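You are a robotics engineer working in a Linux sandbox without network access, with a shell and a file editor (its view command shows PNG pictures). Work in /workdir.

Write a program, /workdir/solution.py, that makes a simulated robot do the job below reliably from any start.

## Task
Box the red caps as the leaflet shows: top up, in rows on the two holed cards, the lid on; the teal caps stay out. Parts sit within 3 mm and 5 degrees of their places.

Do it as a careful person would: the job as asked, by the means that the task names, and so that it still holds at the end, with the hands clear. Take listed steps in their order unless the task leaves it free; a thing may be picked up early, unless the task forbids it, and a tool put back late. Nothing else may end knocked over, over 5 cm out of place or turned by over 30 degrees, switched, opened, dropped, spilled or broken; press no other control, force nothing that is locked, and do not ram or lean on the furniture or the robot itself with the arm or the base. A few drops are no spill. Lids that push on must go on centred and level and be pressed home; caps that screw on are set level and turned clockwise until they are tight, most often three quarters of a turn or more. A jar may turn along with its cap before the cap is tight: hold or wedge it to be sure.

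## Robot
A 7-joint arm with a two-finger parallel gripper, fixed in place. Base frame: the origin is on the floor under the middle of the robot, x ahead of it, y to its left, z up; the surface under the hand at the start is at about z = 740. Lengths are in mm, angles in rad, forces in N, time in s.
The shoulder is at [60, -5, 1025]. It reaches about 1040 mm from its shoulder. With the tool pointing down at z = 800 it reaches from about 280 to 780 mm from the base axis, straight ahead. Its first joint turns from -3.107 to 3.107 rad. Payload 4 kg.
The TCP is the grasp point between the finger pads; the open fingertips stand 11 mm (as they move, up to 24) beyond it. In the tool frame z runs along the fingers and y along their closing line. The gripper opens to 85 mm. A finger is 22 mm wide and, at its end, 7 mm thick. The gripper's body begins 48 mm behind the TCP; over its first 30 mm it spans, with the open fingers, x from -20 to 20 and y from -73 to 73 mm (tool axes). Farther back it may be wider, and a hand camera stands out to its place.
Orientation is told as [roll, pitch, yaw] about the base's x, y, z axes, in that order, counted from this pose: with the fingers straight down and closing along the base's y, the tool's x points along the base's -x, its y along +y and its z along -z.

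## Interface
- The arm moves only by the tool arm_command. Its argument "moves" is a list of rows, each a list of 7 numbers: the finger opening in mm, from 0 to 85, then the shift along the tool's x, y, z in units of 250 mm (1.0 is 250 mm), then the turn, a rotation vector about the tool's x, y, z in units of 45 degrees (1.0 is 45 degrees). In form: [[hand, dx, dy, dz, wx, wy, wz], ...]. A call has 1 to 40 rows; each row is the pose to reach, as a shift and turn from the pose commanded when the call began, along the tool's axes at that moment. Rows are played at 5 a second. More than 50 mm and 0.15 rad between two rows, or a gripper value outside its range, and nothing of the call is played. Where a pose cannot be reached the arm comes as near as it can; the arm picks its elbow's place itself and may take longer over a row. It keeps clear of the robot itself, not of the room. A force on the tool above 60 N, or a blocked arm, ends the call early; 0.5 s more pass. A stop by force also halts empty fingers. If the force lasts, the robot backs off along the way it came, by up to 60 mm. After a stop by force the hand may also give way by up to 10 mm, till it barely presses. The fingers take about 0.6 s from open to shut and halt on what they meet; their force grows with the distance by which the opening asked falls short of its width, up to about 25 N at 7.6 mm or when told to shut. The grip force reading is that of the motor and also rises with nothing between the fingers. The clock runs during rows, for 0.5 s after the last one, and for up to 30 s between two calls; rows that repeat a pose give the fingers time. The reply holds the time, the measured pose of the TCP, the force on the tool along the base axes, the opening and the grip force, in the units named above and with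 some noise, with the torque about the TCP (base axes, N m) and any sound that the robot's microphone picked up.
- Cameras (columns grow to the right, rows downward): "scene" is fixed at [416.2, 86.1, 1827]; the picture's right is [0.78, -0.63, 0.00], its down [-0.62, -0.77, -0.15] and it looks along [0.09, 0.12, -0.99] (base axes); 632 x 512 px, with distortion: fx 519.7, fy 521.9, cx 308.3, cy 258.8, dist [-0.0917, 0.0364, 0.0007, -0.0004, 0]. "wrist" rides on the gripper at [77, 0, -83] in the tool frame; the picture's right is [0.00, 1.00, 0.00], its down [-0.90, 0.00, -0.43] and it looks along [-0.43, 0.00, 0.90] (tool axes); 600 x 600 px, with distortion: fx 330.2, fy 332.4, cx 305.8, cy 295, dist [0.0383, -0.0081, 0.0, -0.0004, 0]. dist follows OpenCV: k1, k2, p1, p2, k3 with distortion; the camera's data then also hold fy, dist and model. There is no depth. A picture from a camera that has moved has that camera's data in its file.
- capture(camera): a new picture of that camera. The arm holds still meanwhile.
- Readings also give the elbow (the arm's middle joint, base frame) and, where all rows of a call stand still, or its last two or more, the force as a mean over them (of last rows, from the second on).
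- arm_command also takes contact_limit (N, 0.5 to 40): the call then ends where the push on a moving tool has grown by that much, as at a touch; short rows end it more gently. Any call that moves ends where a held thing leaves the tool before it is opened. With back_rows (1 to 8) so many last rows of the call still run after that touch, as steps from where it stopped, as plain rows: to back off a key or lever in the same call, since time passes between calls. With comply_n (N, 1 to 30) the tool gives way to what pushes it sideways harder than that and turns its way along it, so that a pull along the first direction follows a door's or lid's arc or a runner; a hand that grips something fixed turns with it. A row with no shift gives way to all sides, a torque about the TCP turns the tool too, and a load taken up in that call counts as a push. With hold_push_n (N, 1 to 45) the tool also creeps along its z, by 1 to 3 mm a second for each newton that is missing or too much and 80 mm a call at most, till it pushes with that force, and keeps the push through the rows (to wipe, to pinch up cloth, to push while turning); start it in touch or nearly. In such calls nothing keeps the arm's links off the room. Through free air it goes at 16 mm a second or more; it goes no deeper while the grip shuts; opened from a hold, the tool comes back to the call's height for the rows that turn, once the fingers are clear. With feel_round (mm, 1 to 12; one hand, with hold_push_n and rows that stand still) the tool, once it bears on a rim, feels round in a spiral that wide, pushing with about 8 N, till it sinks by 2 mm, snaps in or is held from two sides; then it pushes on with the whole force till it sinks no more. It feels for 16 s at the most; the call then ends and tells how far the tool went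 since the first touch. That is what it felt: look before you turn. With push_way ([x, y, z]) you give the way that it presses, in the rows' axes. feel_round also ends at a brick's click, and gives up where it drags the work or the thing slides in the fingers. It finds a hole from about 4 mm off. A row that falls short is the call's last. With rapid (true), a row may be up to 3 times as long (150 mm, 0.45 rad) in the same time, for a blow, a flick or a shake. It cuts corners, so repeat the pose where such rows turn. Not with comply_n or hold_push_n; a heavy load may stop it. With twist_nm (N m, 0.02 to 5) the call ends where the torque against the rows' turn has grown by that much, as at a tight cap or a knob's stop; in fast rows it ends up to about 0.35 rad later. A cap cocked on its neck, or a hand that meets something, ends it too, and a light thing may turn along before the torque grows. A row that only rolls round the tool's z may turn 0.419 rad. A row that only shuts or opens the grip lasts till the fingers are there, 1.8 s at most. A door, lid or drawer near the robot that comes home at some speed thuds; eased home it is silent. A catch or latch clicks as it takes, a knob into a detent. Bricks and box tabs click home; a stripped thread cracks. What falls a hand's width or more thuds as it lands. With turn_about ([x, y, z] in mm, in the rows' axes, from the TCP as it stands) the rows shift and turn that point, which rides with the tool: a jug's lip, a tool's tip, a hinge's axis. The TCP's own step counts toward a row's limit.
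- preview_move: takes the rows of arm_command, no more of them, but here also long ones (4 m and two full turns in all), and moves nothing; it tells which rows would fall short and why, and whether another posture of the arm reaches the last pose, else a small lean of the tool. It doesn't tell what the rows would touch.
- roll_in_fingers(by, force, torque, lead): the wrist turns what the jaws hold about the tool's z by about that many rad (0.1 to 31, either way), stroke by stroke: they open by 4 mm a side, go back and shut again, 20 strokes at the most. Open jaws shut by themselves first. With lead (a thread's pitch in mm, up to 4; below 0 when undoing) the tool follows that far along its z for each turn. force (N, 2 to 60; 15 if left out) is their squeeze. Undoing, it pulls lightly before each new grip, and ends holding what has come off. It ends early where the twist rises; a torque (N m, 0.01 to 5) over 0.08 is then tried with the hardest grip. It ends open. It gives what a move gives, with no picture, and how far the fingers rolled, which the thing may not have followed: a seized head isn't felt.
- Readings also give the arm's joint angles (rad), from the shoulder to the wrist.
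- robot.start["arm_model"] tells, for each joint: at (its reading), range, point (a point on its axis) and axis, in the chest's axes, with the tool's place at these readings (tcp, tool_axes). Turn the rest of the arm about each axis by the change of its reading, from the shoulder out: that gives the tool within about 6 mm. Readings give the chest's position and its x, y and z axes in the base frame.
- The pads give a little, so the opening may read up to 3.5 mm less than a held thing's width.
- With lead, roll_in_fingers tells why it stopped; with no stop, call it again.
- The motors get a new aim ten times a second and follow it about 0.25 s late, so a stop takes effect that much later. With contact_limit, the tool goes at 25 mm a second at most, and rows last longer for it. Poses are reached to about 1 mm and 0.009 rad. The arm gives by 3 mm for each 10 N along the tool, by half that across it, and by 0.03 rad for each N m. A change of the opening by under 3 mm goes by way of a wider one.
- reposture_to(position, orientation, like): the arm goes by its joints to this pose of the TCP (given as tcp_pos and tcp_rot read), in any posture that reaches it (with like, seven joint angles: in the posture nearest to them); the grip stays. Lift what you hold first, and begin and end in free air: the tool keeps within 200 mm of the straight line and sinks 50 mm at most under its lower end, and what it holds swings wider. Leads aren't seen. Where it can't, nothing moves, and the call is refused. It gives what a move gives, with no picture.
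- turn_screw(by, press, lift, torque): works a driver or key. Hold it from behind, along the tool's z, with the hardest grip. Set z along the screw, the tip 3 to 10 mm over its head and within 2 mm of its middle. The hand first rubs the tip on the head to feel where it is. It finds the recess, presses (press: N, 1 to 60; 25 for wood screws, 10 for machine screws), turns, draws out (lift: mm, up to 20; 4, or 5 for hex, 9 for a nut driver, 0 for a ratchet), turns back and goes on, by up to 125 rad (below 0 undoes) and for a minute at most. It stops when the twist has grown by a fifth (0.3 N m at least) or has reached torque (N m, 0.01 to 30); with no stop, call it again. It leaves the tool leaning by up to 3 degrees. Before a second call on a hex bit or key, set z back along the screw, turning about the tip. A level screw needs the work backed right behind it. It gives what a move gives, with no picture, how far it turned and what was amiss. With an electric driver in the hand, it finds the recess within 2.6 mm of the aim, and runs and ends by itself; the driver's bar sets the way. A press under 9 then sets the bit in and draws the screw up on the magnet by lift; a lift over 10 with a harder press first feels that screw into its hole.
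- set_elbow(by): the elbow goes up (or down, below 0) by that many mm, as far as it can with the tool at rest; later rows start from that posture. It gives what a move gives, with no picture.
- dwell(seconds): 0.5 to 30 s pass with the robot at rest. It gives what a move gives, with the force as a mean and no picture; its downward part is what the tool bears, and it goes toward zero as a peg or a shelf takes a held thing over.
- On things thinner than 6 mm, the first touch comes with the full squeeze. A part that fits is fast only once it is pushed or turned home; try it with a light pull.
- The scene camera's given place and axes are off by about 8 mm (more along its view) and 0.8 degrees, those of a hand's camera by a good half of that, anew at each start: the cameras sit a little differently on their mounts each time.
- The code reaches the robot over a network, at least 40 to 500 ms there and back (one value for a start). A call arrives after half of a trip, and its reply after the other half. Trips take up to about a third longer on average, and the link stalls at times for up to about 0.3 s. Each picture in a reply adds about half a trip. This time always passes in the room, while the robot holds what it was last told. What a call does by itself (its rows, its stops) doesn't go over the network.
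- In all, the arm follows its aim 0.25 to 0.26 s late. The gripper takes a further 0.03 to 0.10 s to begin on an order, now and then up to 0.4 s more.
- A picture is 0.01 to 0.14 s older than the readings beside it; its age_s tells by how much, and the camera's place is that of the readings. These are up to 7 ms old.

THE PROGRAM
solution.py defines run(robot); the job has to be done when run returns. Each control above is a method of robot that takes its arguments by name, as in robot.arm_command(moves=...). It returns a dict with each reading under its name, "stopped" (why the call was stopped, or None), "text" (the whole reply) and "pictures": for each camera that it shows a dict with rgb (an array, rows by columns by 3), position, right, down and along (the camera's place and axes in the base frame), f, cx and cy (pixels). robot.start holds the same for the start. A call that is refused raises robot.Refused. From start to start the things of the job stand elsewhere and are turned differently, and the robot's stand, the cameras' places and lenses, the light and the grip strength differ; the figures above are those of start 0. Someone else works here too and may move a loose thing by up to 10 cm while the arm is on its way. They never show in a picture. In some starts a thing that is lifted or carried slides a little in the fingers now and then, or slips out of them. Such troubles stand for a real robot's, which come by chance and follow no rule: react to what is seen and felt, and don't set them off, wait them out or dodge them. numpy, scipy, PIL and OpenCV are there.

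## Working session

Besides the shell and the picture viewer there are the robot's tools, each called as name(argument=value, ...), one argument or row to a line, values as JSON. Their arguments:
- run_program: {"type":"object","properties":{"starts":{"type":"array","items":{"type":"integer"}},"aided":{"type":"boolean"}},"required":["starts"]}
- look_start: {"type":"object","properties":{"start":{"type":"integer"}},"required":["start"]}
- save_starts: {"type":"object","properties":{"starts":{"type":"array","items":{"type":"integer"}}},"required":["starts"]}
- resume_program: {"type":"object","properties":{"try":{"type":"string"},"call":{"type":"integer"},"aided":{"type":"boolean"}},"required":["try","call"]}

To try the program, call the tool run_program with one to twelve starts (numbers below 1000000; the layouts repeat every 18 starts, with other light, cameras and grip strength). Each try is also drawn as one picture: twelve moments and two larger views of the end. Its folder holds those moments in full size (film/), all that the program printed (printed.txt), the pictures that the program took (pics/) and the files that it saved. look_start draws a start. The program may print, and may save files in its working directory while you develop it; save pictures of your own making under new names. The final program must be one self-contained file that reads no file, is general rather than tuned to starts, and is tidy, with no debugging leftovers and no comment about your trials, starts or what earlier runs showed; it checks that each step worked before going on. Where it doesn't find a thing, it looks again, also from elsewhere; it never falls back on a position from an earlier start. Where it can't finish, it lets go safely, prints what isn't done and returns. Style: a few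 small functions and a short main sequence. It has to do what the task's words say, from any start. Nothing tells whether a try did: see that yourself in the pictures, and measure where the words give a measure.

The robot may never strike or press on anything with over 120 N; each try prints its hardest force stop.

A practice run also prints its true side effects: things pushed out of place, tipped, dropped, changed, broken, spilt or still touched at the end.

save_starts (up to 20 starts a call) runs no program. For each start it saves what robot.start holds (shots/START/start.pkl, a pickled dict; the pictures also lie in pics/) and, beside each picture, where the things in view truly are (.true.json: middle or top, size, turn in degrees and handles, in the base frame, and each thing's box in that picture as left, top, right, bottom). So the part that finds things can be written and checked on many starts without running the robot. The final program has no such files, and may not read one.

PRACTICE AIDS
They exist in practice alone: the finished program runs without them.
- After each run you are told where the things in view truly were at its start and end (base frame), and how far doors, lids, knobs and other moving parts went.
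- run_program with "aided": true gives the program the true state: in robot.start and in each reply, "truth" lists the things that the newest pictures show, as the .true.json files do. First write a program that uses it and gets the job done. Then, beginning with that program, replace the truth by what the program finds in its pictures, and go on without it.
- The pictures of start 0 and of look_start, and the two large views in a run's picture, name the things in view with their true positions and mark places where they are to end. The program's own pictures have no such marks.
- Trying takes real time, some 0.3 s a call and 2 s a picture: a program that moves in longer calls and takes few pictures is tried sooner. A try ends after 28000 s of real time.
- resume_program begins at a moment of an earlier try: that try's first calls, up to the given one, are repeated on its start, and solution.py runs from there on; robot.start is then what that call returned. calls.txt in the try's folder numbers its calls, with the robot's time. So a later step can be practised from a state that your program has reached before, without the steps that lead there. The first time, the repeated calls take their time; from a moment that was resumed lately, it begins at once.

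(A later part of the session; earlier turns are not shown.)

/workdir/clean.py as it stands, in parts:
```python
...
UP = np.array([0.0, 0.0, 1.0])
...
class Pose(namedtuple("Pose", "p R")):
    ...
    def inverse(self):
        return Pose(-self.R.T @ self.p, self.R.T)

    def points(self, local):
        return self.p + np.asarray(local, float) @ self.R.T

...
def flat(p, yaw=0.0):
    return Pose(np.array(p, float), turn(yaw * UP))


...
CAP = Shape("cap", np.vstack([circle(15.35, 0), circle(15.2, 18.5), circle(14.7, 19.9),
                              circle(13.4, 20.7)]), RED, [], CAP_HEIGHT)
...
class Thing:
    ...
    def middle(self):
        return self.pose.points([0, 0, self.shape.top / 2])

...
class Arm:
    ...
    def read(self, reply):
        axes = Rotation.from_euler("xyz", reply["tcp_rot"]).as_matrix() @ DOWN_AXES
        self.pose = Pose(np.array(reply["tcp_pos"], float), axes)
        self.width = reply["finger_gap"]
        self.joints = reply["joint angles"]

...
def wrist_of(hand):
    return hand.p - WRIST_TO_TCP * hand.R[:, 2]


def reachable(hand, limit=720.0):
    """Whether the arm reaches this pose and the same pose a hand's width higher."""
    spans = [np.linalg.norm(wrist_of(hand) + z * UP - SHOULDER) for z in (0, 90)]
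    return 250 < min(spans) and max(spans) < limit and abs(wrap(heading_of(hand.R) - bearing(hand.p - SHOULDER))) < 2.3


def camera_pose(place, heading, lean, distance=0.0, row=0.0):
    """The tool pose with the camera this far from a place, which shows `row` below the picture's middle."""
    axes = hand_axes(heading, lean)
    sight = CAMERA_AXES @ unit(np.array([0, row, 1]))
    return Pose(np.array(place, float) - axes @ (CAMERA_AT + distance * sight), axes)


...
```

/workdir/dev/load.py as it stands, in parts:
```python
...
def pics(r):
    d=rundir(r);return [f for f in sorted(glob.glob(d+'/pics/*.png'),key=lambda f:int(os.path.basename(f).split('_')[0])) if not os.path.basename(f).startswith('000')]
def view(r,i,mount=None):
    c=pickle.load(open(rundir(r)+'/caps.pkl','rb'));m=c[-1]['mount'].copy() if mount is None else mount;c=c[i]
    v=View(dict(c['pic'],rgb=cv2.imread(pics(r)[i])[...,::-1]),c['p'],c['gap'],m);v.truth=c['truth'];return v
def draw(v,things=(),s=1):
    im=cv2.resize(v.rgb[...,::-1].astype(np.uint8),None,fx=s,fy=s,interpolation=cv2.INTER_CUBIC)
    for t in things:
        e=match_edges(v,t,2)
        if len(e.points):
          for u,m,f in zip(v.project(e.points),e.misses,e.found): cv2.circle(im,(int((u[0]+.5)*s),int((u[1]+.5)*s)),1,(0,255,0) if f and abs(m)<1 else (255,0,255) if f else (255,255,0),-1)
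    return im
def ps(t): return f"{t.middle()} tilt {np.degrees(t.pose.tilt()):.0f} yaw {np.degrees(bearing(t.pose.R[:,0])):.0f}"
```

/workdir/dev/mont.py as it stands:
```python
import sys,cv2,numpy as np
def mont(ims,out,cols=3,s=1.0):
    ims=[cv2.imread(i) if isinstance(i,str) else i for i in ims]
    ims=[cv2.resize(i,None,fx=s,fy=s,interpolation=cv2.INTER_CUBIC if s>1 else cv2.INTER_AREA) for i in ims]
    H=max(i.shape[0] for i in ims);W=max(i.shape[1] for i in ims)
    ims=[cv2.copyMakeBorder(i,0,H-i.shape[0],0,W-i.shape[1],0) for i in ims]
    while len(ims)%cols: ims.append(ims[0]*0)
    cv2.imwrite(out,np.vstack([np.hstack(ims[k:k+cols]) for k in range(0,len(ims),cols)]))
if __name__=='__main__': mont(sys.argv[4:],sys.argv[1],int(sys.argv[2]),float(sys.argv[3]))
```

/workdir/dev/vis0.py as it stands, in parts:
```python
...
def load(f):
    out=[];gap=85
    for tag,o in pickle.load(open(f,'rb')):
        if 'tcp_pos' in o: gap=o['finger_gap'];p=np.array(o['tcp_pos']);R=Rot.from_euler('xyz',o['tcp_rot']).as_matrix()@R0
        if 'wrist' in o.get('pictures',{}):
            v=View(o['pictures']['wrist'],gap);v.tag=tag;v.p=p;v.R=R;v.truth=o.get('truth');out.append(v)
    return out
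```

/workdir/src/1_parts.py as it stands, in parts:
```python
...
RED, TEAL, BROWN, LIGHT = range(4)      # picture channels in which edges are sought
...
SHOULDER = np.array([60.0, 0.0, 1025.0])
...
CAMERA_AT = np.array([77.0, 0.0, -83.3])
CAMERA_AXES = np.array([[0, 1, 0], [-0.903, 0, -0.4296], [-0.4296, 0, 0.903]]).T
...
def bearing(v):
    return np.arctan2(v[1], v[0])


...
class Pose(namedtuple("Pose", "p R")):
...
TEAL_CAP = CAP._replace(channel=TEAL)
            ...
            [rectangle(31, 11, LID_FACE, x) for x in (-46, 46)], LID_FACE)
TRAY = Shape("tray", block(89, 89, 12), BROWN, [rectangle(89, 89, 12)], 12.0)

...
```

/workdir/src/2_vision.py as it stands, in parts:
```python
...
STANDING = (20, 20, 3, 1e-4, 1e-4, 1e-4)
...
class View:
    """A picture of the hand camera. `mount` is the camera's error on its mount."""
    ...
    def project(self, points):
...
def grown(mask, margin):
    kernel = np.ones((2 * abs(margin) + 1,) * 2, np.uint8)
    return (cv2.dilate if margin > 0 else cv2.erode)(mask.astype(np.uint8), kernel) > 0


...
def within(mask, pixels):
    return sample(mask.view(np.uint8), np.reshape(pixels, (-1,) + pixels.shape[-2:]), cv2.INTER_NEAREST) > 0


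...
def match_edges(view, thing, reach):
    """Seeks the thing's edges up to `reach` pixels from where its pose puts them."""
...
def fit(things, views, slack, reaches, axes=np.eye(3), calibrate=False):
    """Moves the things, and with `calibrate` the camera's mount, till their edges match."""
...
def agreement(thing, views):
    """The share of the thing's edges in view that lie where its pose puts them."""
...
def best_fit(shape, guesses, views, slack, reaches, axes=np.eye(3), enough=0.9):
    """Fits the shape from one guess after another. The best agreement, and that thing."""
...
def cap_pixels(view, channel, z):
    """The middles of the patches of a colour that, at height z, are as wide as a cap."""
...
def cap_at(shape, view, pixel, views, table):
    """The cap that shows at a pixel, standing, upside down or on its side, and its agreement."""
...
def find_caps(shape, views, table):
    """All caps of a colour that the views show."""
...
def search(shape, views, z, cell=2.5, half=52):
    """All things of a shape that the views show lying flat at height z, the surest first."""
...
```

View /workdir/v/a.png

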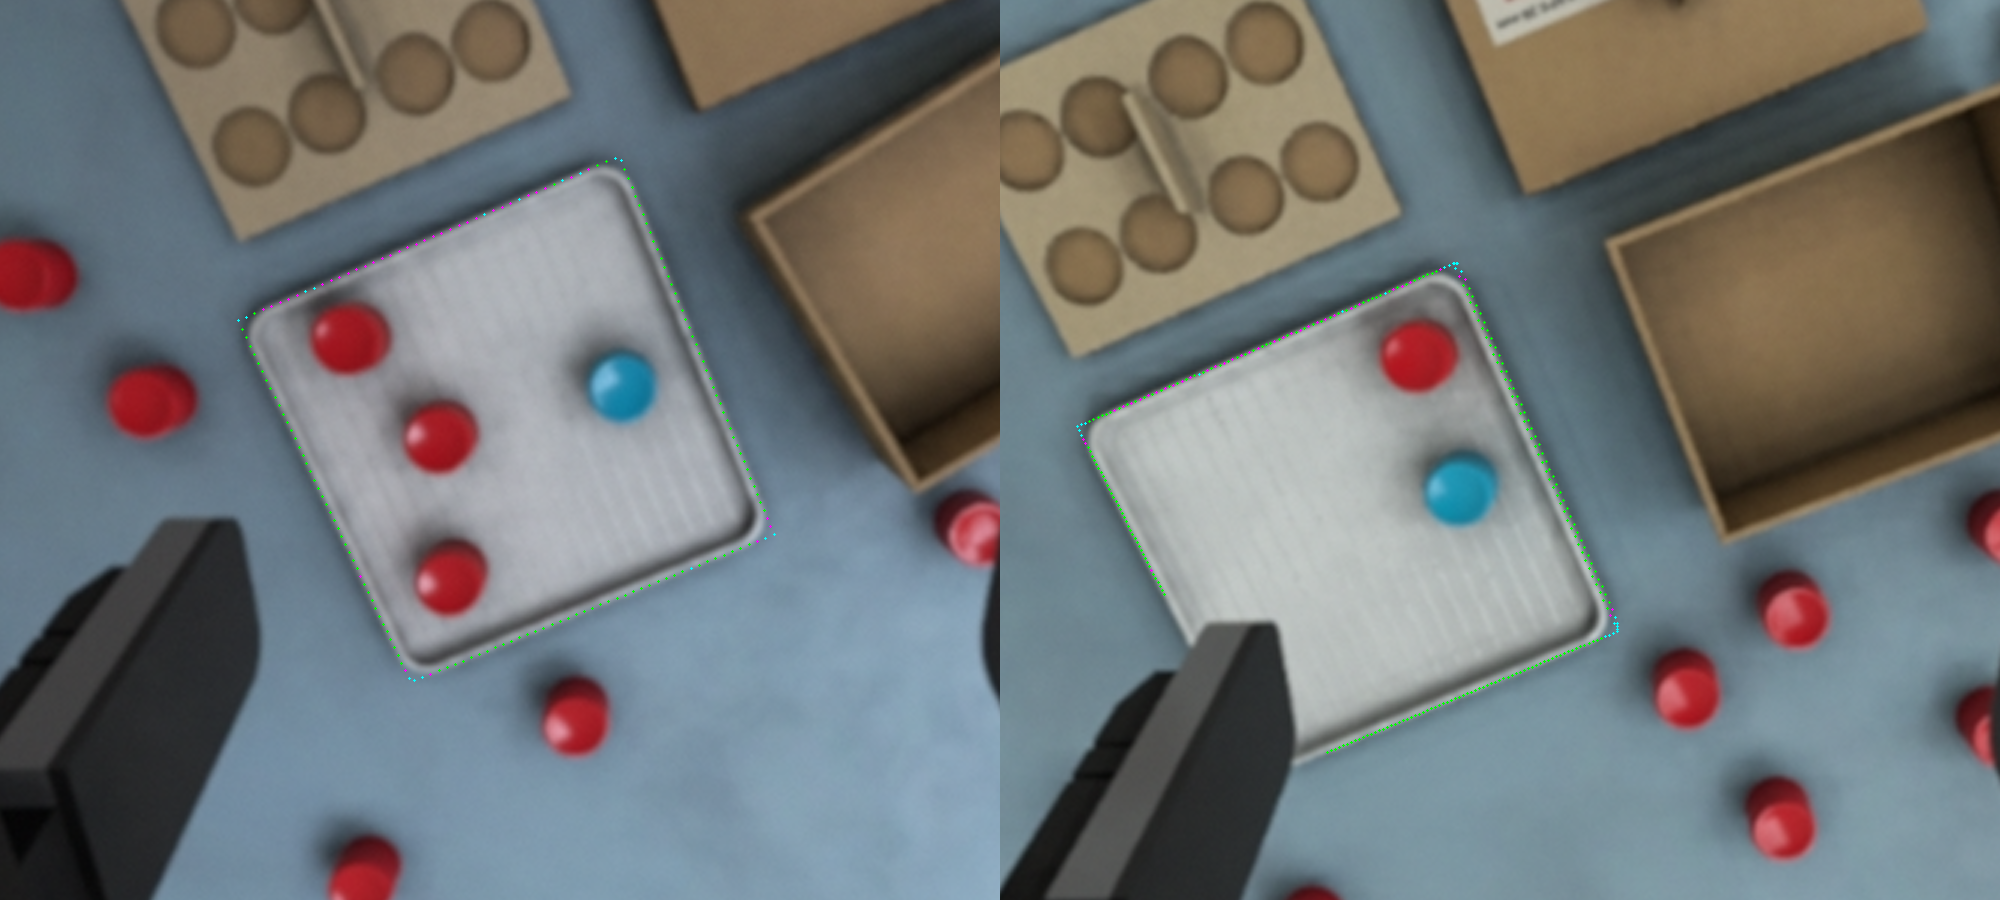

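```bash
cd /workdir && sed -i 's/^TRAY = Shape("tray", block(89, 89, 12), BROWN,/TRAY = Shape("tray", block(89, 89, 12), None,/' src/1_parts.py && cat > /tmp/b.py <<'E'
exec(open('/workdir/dev/load.py').read())
v0=view((9,6),1);print(v0.focal,v0.centre)
for r in [(9,10),(9,11),(9,12),(9,13),(7,8),(7,4)]: v=view(r,1);print(v.focal,v.centre,end=' ')
print()
def cover(hands,m):
    x,y=np.meshgrid(np.arange(250,911,20),m+np.arange(-490,491,20));P=np.dstack([x,y,np.full(x.shape,750.)]);n=0
    free=grown(v0.free,-14)
    for h in hands:
        v=copy.copy(v0);v.given=h@Pose(CAMERA_AT,CAMERA_AXES);n=n+within(free,v.project(P)).astype(int)
    return n
def aim(place,side,lean,dist,row,m):
    for t in np.linspace(0,1,19):
        h=camera_pose(place,bearing(place-SHOULDER)+side*(1-t),lean+t*(.9-lean),dist,row)
        if reachable(h) and abs(wrist_of(h)[1]-m)<500: return h,t
    return None,None
for m in (-110,100,270):
    old=[camera_pose([x,m+y,1180],h,l) for x,y,h,l in [(520,-270,-.5,.1),(640,-170,.9,.25),(640,190,-.4,.3),(490,280,.7,.15)]]
    n=cover(old,m);print(m,'old',[(n>=k).mean().round(3) for k in (1,2,3)])
    for side in (0.3,-0.3,0.8):
        H=[aim(np.array([x,m+y,740.]),side*s,0.1,450,-.3,m) for x,y,s in [(440,-290,1),(720,-290,-1),(720,0,1),(440,0,-1),(440,290,1),(720,290,-1)]]
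        n=cover([h for h,t in H if h],m);print('   ',side,[(n>=k).mean().round(3) for k in (1,2,3)],[None if t is None else round(t,2) for h,t in H],[round(wrist_of(h)[2]) for h,t in H if h])
for r in [(9,6),(9,11),(9,13),(9,14),(7,8),(7,15)]:
    vs=[view(r,i) for i in range(8)];print(r,[(t.pose.p[:2].round(),round(agreement(t,vs),2)) for t in search(TRAY,vs,740)])
E
python3 /tmp/b.py
```

```text
[330.2 332.4] [305.8 295. ]
[330.2 332.4] [305.8 295. ] [330.2 332.4] [305.8 295. ] [330.2 332.4] [305.8 295. ] [330.2 332.4] [305.8 295. ] [330.2 332.4] [305.8 295. ] [330.2 332.4] [305.8 295. ] 
-110 old [np.float64(0.938), np.float64(0.581), np.float64(0.18)]
    0.3 [np.float64(0.974), np.float64(0.765), np.float64(0.466)] [np.float64(0.0), np.float64(0.28), np.float64(0.11), np.float64(0.0), np.float64(0.0), np.float64(0.17)] [1406, 1373, 1397, 1406, 1406, 1390]
    -0.3 [np.float64(0.976), np.float64(0.782), np.float64(0.514)] [np.float64(0.0), np.float64(0.28), np.float64(0.11), np.float64(0.0), np.float64(0.0), np.float64(0.17)] [1406, 1373, 1397, 1406, 1406, 1390]
    0.8 [np.float64(0.983), np.float64(0.815), np.float64(0.523)] [np.float64(0.0), np.float64(0.33), np.float64(0.17), np.float64(0.0), np.float64(0.0), np.float64(0.22)] [1406, 1363, 1390, 1406, 1406, 1382]
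100 old [np.float64(0.938), np.float64(0.581), np.float64(0.18)]
    0.3 [np.float64(0.976), np.float64(0.775), np.float64(0.505)] [np.float64(0.0), np.float64(0.17), np.float64(0.11), np.float64(0.0), np.float64(0.0), np.float64(0.28)] [1406, 1390, 1397, 1406, 1406, 1373]
    -0.3 [np.float64(0.976), np.float64(0.777), np.float64(0.47)] [np.float64(0.0), np.float64(0.17), np.float64(0.11), np.float64(0.0), np.float64(0.0), np.float64(0.28)] [1406, 1390, 1397, 1406, 1406, 1373]
    0.8 [np.float64(0.976), np.float64(0.842), np.float64(0.547)] [np.float64(0.0), np.float64(0.22), np.float64(0.17), np.float64(0.0), np.float64(0.0), np.float64(0.33)] [1406, 1382, 1390, 1406, 1406, 1363]
270 old [np.float64(0.938), np.float64(0.581), np.float64(0.18)]
    0.3 [np.float64(0.979), np.float64(0.789), np.float64(0.471)] [np.float64(0.0), np.float64(0.11), np.float64(0.17), np.float64(0.0), np.float64(0.11), np.float64(0.44)] [1406, 1397, 1390, 1406, 1397, 1338]
    -0.3 [np.float64(0.99), np.float64(0.771), np.float64(0.485)] [np.float64(0.0), np.float64(0.11), np.float64(0.17), np.float64(0.0), np.float64(0.11), np.float64(0.44)] [1406, 1397, 1390, 1406, 1397, 1338]
    0.8 [np.float64(0.976), np.float64(0.821), np.float64(0.502)] [np.float64(0.0), np.float64(0.17), np.float64(0.28), np.float64(0.0), np.float64(0.17), np.float64(0.5)] [1406, 1390, 1373, 1406, 1390, 1324]
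(9, 6) [(array([575., 345.]), np.float64(0.87)), (array([575., -85.]), np.float64(0.86)), (array([764., 128.]), np.float64(0.65))]
(9, 11) [(array([575., 395.]), np.float64(0.91)), (array([574., -35.]), np.float64(0.9)), (array([924.,  59.]), np.float64(0.76))]
(9, 13) [(array([575., 494.]), np.float64(0.9)), (array([575.,  64.]), np.float64(0.85)), (array([765., 275.]), np.float64(0.7))]
(9, 14) [(array([575., -36.]), np.float64(0.89)), (array([575., 394.]), np.float64(0.73))]
(7, 8) [(array([ 582., -322.]), np.float64(0.89)), (array([ 771., -121.]), np.float64(0.78)), (array([586.,  81.]), np.float64(0.75))]
(7, 15) [(array([625., -85.]), np.float64(0.91)), (array([625., 344.]), np.float64(0.9)), (array([813., 129.]), np.float64(0.56))]
```

```bash
cd /workdir && sed -i 's/^TRAY = Shape("tray", block(89, 89, 12), None,/TRAY = Shape("tray", block(89, 89, 12), BROWN,/' src/1_parts.py && cat > /tmp/b.py <<'E'
exec(open('/workdir/dev/load.py').read())
for r in [(9,6),(9,11),(9,13),(9,14),(7,8)]:
    vs=[view(r,i) for i in range(8)];print(r,[(t.pose.p[:2].round(),round(agreement(t,vs),2)) for t in search(TRAY,vs,740)],[(ps(t),round(agreement(t,vs),2)) for t in find_caps(TEAL_CAP,vs,740)])
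vs=[view((9,11),i) for i in range(8)]
for v in vs:
    for px in cap_pixels(v,TEAL,751):
        s,c=cap_at(TEAL_CAP,v,px,vs,740);print(px,round(s,2),c and ps(c))
v=vs[0];print(v.rgb[310,372],v.rgb[236,117],v.rgb[250,400],v.rgb[400,100],v.rgb[400,450])
E
python3 /tmp/b.py
```

```text
(9, 6) [(array([575., -85.]), np.float64(0.73)), (array([763., 127.]), np.float64(0.66)), (array([575., 345.]), np.float64(0.65))] [('[574.11 293.84 752.3 ] tilt 21 yaw -2', np.float64(0.67)), ('[522.66 -84.44 756.74] tilt 0 yaw -0', np.float64(0.55))]
(9, 11) [(array([575., 395.]), np.float64(0.71)), (array([575., -35.]), np.float64(0.7)), (array([758., 181.]), np.float64(0.62))] [('[573.81 344.05 754.88] tilt 0 yaw -0', np.float64(0.54))]
(9, 13) [(array([575.,  65.]), np.float64(0.7)), (array([575., 495.]), np.float64(0.7)), (array([765., 275.]), np.float64(0.62))] [('[574.62 442.05 755.7 ] tilt 13 yaw -12', np.float64(0.66)), ('[522.9   64.39 752.83] tilt 0 yaw -0', np.float64(0.56))]
(9, 14) [(array([575., -36.]), np.float64(0.78)), (array([575., 394.]), np.float64(0.69))] [('[574.54 342.27 752.83] tilt 0 yaw 0', np.float64(0.68)), ('[522.12 -35.71 754.9 ] tilt 6 yaw 18', np.float64(0.82))]
(7, 8) [(array([ 582., -322.]), np.float64(0.78)), (array([586.,  81.]), np.float64(0.71)), (array([ 771., -121.]), np.float64(0.65))] [('[584.92  28.98 753.29] tilt 0 yaw -0', np.float64(0.73)), ('[ 529.41 -319.5   754.99] tilt 6 yaw 11', np.float64(0.72))]
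[116 236] 0.54 [573.81 344.05 754.88] tilt 0 yaw -0
[374 315] 0.45 [522.97 -35.27 753.48] tilt 0 yaw -0
[230 210] 0.46 [523.   -35.19 753.45] tilt 0 yaw -0
[228 281] 0.45 [522.96 -35.28 753.48] tilt 0 yaw -0
[310 297] 0.59 [574.11 344.75 752.92] tilt 13 yaw -23
[394 163] 0.55 [573.81 344.05 754.87] tilt 0 yaw -0
[555 377] 0.46 [523.01 -35.19 753.44] tilt 0 yaw -0
[215 425] 0.47 [523.   -35.19 753.47] tilt 0 yaw -0
[345  29] 0.65 [573.99 344.67 751.51] tilt 19 yaw -13
[211 370] 0.54 [574.08 343.94 754.9 ] tilt 0 yaw -0
[111. 195. 234.] [ 21. 129. 162.] [199. 204. 212.] [21. 21. 19.] [35. 37. 39.]
```

```bash
cd /workdir && cat > /tmp/b.py <<'E'
exec(open('/workdir/dev/load.py').read())
D=[([view(r,i) for i in range(8)],P) for r,P in [((9,6),[(574,292),(522,-85)]),((9,11),[(574,342),(522,-35)]),((9,13),[(574,442),(522,65)]),((9,14),[(574,342),(522,-35)])]]
for name,f in {'g-r':lambda r,g,b:g-r,'tanh':lambda r,g,b:120*np.tanh((g-r)/80),'b+g-2r':lambda r,g,b:120*np.tanh((b+g-2*r)/150),'ratio':lambda r,g,b:200*(b-r)/(b+r+10)}.items():
  for sc in (1,1.05):
    o=[]
    for vs,P in D:
        for v in vs: v.channels[...,TEAL]=f(*cv2.split(v.rgb))
        for p in P:
            t=Thing(TEAL_CAP._replace(body=CAP.body*[sc,sc,1]),flat([*p,744]));fit([t],vs,STANDING,(4,2));e=[match_edges(v,t,2) for v in vs];m=np.concatenate([x.misses[x.found] for x in e])
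            o.append(f"{agreement(t,vs):.2f}({np.median(m):.1f})")
    print(name,sc,*o)
vs,P=D[2];t=Thing(TEAL_CAP,flat([*P[1],744]));u=vs[5].project(t.middle());print(u)
ims=[]
for k in (5,6,7):
  for p in P:
    t=Thing(TEAL_CAP,flat([*p,744]));u=(vs[k].project(t.middle())*3).astype(int)
    if 150<u.min() and u.max()<1650: ims.append(draw(vs[k],[t],3)[u[1]-150:u[1]+150,u[0]-150:u[0]+150])
mont(ims,'v/a.png',3)
E
python3 /tmp/b.py
```

```text
g-r 1 0.52(-0.7) 0.55(-0.9) 0.55(-0.7) 0.47(-0.6) 0.52(-0.6) 0.56(-0.6) 0.68(-0.4) 0.70(-0.6)
g-r 1.05 0.38(-0.5) 0.36(-0.6) 0.42(-0.4) 0.36(-0.5) 0.46(-0.3) 0.44(-0.5) 0.47(-0.5) 0.45(-0.9)
tanh 1 0.91(-0.4) 0.89(-0.4) 0.90(-0.4) 0.77(-0.5) 0.93(-0.2) 0.94(-0.3) 0.87(-0.2) 1.00(-0.2)
tanh 1.05 0.48(-0.8) 0.50(-0.7) 0.47(-0.8) 0.49(-0.8) 0.53(-0.6) 0.58(-0.8) 0.52(-0.5) 0.67(-0.7)
b+g-2r 1 0.95(-0.3) 0.96(-0.2) 0.96(-0.2) 0.88(-0.3) 0.98(-0.1) 1.00(-0.1) 0.89(-0.1) 1.00(-0.1)
b+g-2r 1.05 0.54(-0.8) 0.57(-0.6) 0.54(-0.8) 0.53(-0.8) 0.65(-0.5) 0.70(-0.6) 0.60(-0.5) 0.77(-0.6)
ratio 1 0.45(-0.9) 0.48(-0.9) 0.59(-0.6) 0.49(-0.8) 0.56(-0.8) 0.55(-0.7) 0.66(-0.5) 0.71(-0.7)
ratio 1.05 0.36(-0.5) 0.37(-0.5) 0.39(-0.7) 0.40(-0.4) 0.43(-0.5) 0.33(-1.3) 0.43(-0.7) 0.38(-1.1)
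[179.77 414.59]
```

View /workdir/v/a.png

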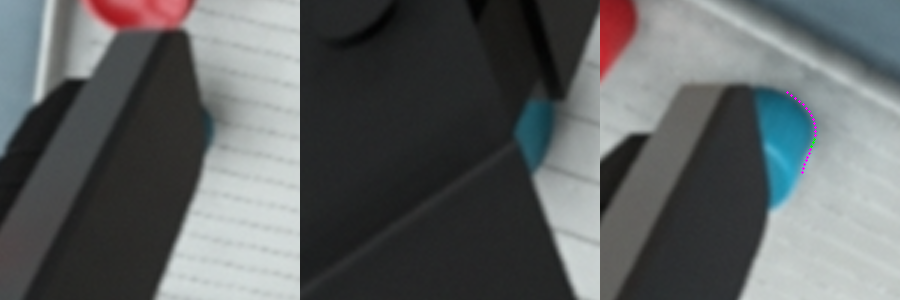

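```bash
cd /workdir && cat > /tmp/b.py <<'E'
exec(open('/workdir/dev/load.py').read())
ims=[]
for r,i in [((9,11),34),((9,11),24),((9,6),27)]:
    v=view(r,i);q=min((np.array(x['centre']) for x in v.truth if x['name']=='drained cap'),key=lambda c:np.linalg.norm(c-v.hand.p));print(q,v.hand.inverse().points(q-10.4*UP))
    o=[]
    for z in (30,32,33,34,35,36,38,40):
        s,t=best_fit(CAP,[v.hand@Pose(np.array([0,0,z]),np.diag([1.,-1,-1]))],[v],(4,1,.01,1e-4,1e-4,1e-4),(16,8,4,2,2),v.hand.R);o.append((z,round(s,2),round(v.hand.inverse().points(t.pose.p)[0],1)))
    print(o)
    s,t=best_fit(CAP,[v.hand@Pose(np.array([0,0,35]),np.diag([1.,-1,-1]))],[v],(4,1,4,1e-4,1e-4,1e-4),(16,8,4,2,2),v.hand.R);print(s,v.hand.inverse().points(t.pose.p))
    ims.append(draw(v,[t],3)[600:1300,550:1250])
mont(ims,'v/a.png',3)
E
python3 /tmp/b.py; grep -h "measure_grip cap" runs/009*/dbg.txt | awk '{print $6}' | sort -n | head -20 | xargs
```

```text
[547. 160. 821.] [-1.31  0.53 37.1 ]
[(30, np.float64(0.55), np.float64(2.1)), (32, np.float64(0.55), np.float64(1.2)), (33, np.float64(0.56), np.float64(0.8)), (34, np.float64(0.56), np.float64(0.3)), (35, np.float64(0.76), np.float64(-0.1)), (36, np.float64(1.0), np.float64(-0.5)), (38, np.float64(0.57), np.float64(-1.5)), (40, np.float64(0.57), np.float64(-2.4))]
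1.0 [-0.72 -0.23 36.28]
[548. 165. 826.] [ 0.98  0.49 32.5 ]
[(30, np.float64(0.56), np.float64(2.3)), (32, np.float64(0.95), np.float64(1.4)), (33, np.float64(0.97), np.float64(0.8)), (34, np.float64(0.62), np.float64(0.4)), (35, np.float64(0.57), np.float64(-0.0)), (36, np.float64(0.54), np.float64(-0.5)), (38, np.float64(0.55), np.float64(-1.4)), (40, np.float64(0.53), np.float64(-2.3))]
1.0 [ 1.2  -0.21 32.32]
[597.  96. 757.] [-12.67  52.47 102.4 ]
[(30, np.float64(0.57), np.float64(3.2)), (32, np.float64(1.0), np.float64(2.1)), (33, np.float64(0.64), np.float64(1.6)), (34, np.float64(0.56), np.float64(1.1)), (35, np.float64(0.56), np.float64(0.6)), (36, np.float64(0.69), np.float64(0.1)), (38, np.float64(0.62), np.float64(-1.0)), (40, np.float64(0.52), np.float64(-2.1))]
1.0 [ 2.23 -0.17 31.8 ]
0.72 0.85 0.92 0.97 0.97 0.97 1.00 1.00 1.00 1.00 1.00 1.00 1.00 1.00 1.00 1.00 1.00 1.00 1.00 1.00
```

View /workdir/v/a.png

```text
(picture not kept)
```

```bash
cd /workdir && cat > /tmp/b.py <<'E'
exec(open('/workdir/dev/load.py').read())
import re
for d in sorted(glob.glob('runs/009_*')):
    st=int(d.split('start')[-1]);t=open(d+'/dbg.txt').read();c=pickle.load(open(d+'/caps.pkl','rb'));P=pics((9,st));E=[]
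    for m in re.finditer(r'pic (\d+) .*\n.*refit carton.*\n.*refit card.*\n.*measure_grip cap ag (\S+) \[(.*?)\](?:.*\n)+?.*set_down (\w+) err \[(.*?)\]',t):
        x=c[int(m[1])];v=View(dict(x['pic'],rgb=cv2.imread(P[int(m[1])])[...,::-1]),x['p'],x['gap'],c[-1]['mount']);g=np.array(m[3].split(),float);err=np.array(m[5].split(),float)
        if m[4]!='True': continue
        s,f=best_fit(CAP,[v.hand@Pose(g*[0,0,1],np.diag([1.,-1,-1]))],[v],(4,1,4,1e-4,1e-4,1e-4),(16,8,4,2,2),v.hand.R);f=v.hand.inverse().points(f.pose.p)
        E.append([f[0]-g[0],f[2]-g[2],err[2],s])
    E=np.array(E);print(st,len(E),'free-kin dx,dz; touch; score: mean',E.mean(0),'sd',E.std(0),'min',E.min(0),'max',E.max(0))
E
python3 /tmp/b.py; for d in runs/009_*; do echo $d $(grep TOPS $d/dbg.txt | awk 'NF>=15' | grep -oE "TOPS.*" | cut -c1-170); done | cut -c1-420; grep -h "misplaced" runs/009*/dbg.txt | awk '{print $5,$4}' | xargs
```

```text
10 16 free-kin dx,dz; touch; score: mean [ 0.29 -0.42 -0.36  1.  ] sd [0.09 0.14 0.45 0.  ] min [ 0.08 -0.68 -1.    1.  ] max [ 0.42 -0.15  0.6   1.  ]
11 15 free-kin dx,dz; touch; score: mean [-0.03  0.08 -0.21  1.  ] sd [0.2  0.33 0.48 0.  ] min [-0.44 -0.46 -0.7   1.  ] max [0.29 0.91 1.3  1.  ]
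12 16 free-kin dx,dz; touch; score: mean [ 0.25 -0.38 -0.43  1.  ] sd [0.15 0.23 0.2  0.  ] min [-0.05 -0.7  -0.9   1.  ] max [ 0.46  0.03 -0.1   1.  ]
13 16 free-kin dx,dz; touch; score: mean [ 0.24 -0.35 -0.32  1.  ] sd [0.27 0.39 0.41 0.01] min [-0.31 -0.81 -0.8   0.97] max [0.57 0.48 0.8  1.  ]
14 16 free-kin dx,dz; touch; score: mean [ 0.43 -0.72 -0.22  1.  ] sd [0.07 0.11 0.54 0.  ] min [ 0.32 -0.95 -0.8   1.  ] max [ 0.55 -0.53  1.    1.  ]
16 16 free-kin dx,dz; touch; score: mean [ 0.16 -0.23 -0.45  1.  ] sd [0.19 0.3  0.13 0.  ] min [-0.32 -0.54 -0.7   1.  ] max [ 0.34  0.47 -0.2   1.  ]
17 16 free-kin dx,dz; touch; score: mean [ 0.11 -0.16 -0.26  1.  ] sd [0.26 0.45 0.46 0.  ] min [-0.41 -0.84 -0.8   1.  ] max [0.53 0.85 0.8  1.  ]
6 16 free-kin dx,dz; touch; score: mean [ 0.14 -0.24 -0.38  0.99] sd [0.27 0.38 0.3  0.04] min [-0.42 -0.67 -0.7   0.85] max [0.46 0.55 0.6  1.  ]
runs/009_start10 TOPS 1 (0.7,-0.3;0.81) (0.5,-0.7;0.90) (0.6,-0.9;0.97) (0.4,-0.2;0.95) (0.2,0.9;0.90) (0.6,0.7;0.97) (0.9,0.1;0.97) card [0.5 0.1 4.9] TOPS 1 (0.8,-0.3;0.85) (0.4,-0.7;0.95) (0.7,-0.9;0.97) (0.4,-0.1;0.96) (0.2,0.8;0.89) (0.6,0.8;0.95) (0.9,0.2;1.00) (0.5,0.4;0.87) card [0.6 0.2 4.9] TOPS 2 (0.1,-1.2;0.84) (0.7,-0.5;0.97) (1.5,-0.4;0.98) (1.1,-0.4;0.95) (0.4,-0.4;0.89) (0.7,-0.1;0.95) card [ 0.7 -0.5
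runs/009_start11 TOPS 1 (-0.6,0.8;0.95) (-1.4,-0.3;0.81) (-0.2,-0.3;0.95) (-0.2,0.1;0.95) (-0.6,1.0;1.00) (-0.9,0.6;0.95) (-1.1,-0.4;0.98) card [-0.3 -0.2 4.6] TOPS 1 (-0.4,0.8;0.95) (-1.2,-0.3;0.84) (0.1,-0.2;0.94) (0.2,0.2;0.90) (-0.4,1.1;0.95) (-0.8,0.6;1.00) (-1.0,-0.4;1.00) card [-0.3 0. 4.6] TOPS 1 (-0.3,0.8;0.92) (-1.2,-0.3;0.84) (0.2,-0.2;0.95) (0.1,0.0;0.95) (-0.4,1.1;1.00) (-0.7,0.7;0.94) (-0.9,-0.3;1.00) (
runs/009_start12 TOPS 1 (-0.5,-0.0;0.84) (-0.5,-0.1;0.92) (-1.0,0.4;0.95) (-1.0,0.4;0.97) (-0.2,0.7;0.95) (-0.4,0.4;0.98) (0.1,0.5;1.00) card [-0.2 0.2 4.6] TOPS 1 (-0.7,0.0;0.77) (-0.6,0.1;0.92) (-1.3,0.8;0.95) (-1.2,0.9;0.92) (-0.2,0.6;0.98) (-0.4,0.6;1.00) (0.1,0.8;1.00) (-0.9,0.3;0.89) card [-0.3 0.4 4.6] TOPS 2 (-0.5,0.7;0.90) (-1.2,0.5;0.89) (-1.3,0.7;0.95) (-1.0,-0.4;0.83) (-0.7,0.5;0.95) (-1.0,0.1;0.90) (-1.8
runs/009_start13 TOPS 1 (0.4,-0.9;0.77) (0.1,-0.7;0.94) (0.7,-0.2;0.94) (0.8,-0.0;0.84) (0.7,0.0;0.95) (-0.2,0.1;0.98) card [ 0.4 -0.3 4.3] TOPS 1 (0.4,-0.8;0.82) (0.1,-0.5;0.92) (0.7,-0.1;0.95) (0.9,-0.0;0.92) (0.7,0.2;1.00) (-0.2,0.3;1.00) (0.8,0.2;0.98) card [ 0.4 -0.3 4.3] TOPS 1 (0.4,-0.8;0.85) (0.1,-0.6;0.92) (0.6,-0.1;0.95) (0.7,0.0;0.94) (0.6,0.2;0.89) (-0.3,0.2;0.97) (0.8,0.2;0.98) (0.9,-0.5;0.89) card [ 0.6
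runs/009_start14 TOPS 1 (-0.9,-0.1;0.76) (0.1,0.3;0.92) (-0.8,-0.0;0.95) (-1.0,1.4;0.90) (0.1,1.0;0.95) (0.4,0.9;0.98) (0.3,0.7;0.98) card [-0.3 0.1 4.5] TOPS 1 (-0.9,-0.0;0.74) (0.0,0.5;0.89) (-1.1,0.1;0.95) (-1.0,1.6;0.95) (0.1,1.0;1.00) (0.3,1.0;0.98) (0.4,0.8;0.98) (-0.2,0.5;0.94) card [-0.3 0.4 4.5] TOPS 2 (0.4,-0.3;0.81) (-0.6,-0.7;0.89) (0.0,-0.7;0.92) (-0.0,-1.5;0.82) (-1.0,-0.1;0.89) (-0.7,-1.1;0.89) (-1.0,-
runs/009_start16 TOPS 1 (0.2,0.5;0.84) (-0.8,0.2;0.92) (-0.2,0.3;0.97) (-0.4,-0.0;0.93) (-0.1,0.6;0.97) (-0.3,0.8;0.98) (0.4,0.2;1.00) card [-0.2 0.3 4.5] TOPS 1 (0.1,0.5;0.92) (-0.9,0.2;0.89) (-0.3,0.3;0.97) (-0.3,0.1;0.94) (-0.1,0.6;0.95) (-0.3,0.8;1.00) (0.5,0.3;1.00) (-0.2,1.0;0.81) card [-0.3 0.3 4.5] TOPS 2 (-0.2,0.1;0.94) (-0.4,-0.2;0.90) (-1.2,-0.5;0.95) (-0.4,-0.9;0.93) (-0.8,0.4;0.97) (-0.8,-0.1;0.98) (-0.9
runs/009_start17 TOPS 1 (-0.5,-0.4;0.73) (-0.5,0.3;0.87) (-0.7,0.2;0.95) (-0.9,-0.0;0.95) (-0.6,0.9;0.97) (-1.0,0.9;0.95) (0.2,0.5;1.00) card [-0.6 -0.1 4.6] TOPS 1 (-0.6,-0.4;0.73) (-0.5,0.2;0.87) (-0.6,0.2;0.95) (-1.0,-0.1;0.96) (-0.6,0.9;0.97) (-1.1,1.0;0.98) (0.2,0.6;1.00) (-1.6,0.4;0.87) card [-0.6 0.1 4.6] TOPS 2 (0.6,-0.7;0.81) (0.3,0.1;0.79) (1.1,0.7;0.97) (0.2,0.3;0.78) (0.3,-0.6;0.94) (0.2,0.5;0.95) card [ 
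runs/009_start6 TOPS 1 (1.5,0.5;0.77) (1.7,0.0;0.94) (1.7,-0.9;0.94) (1.3,-0.8;0.87) (1.7,-0.4;0.95) (1.2,-1.1;0.98) card [ 1.1 -0.8 4.5] TOPS 1 (1.4,0.7;0.77) (1.7,0.3;0.92) (1.6,-0.5;0.95) (1.1,-0.3;0.89) (1.7,-0.1;0.98) (1.3,-0.8;1.00) (0.4,-0.1;1.00) card [ 1.1 -0.8 4.5] TOPS 1 (1.2,0.8;0.74) (1.4,0.5;0.92) (1.5,-0.0;0.94) (1.0,0.3;0.92) (1.6,-0.1;0.97) (1.2,-0.6;1.00) (0.5,0.2;0.98) (0.6,0.1;0.87) card [ 1.2 -0.
card 1.0 card 0.8 lid 0.5 card 0.6 card 0.5 card 0.7 card 0.8 lid 1.3 card 0.4 card 0.7 lid 1.2 card 0.5 card 0.8 lid 1.4 card 0.8 card 0.5 lid 1.3 card 0.7 card 0.7 lid 0.5 card 0.9 card 0.6 lid 1.2
```

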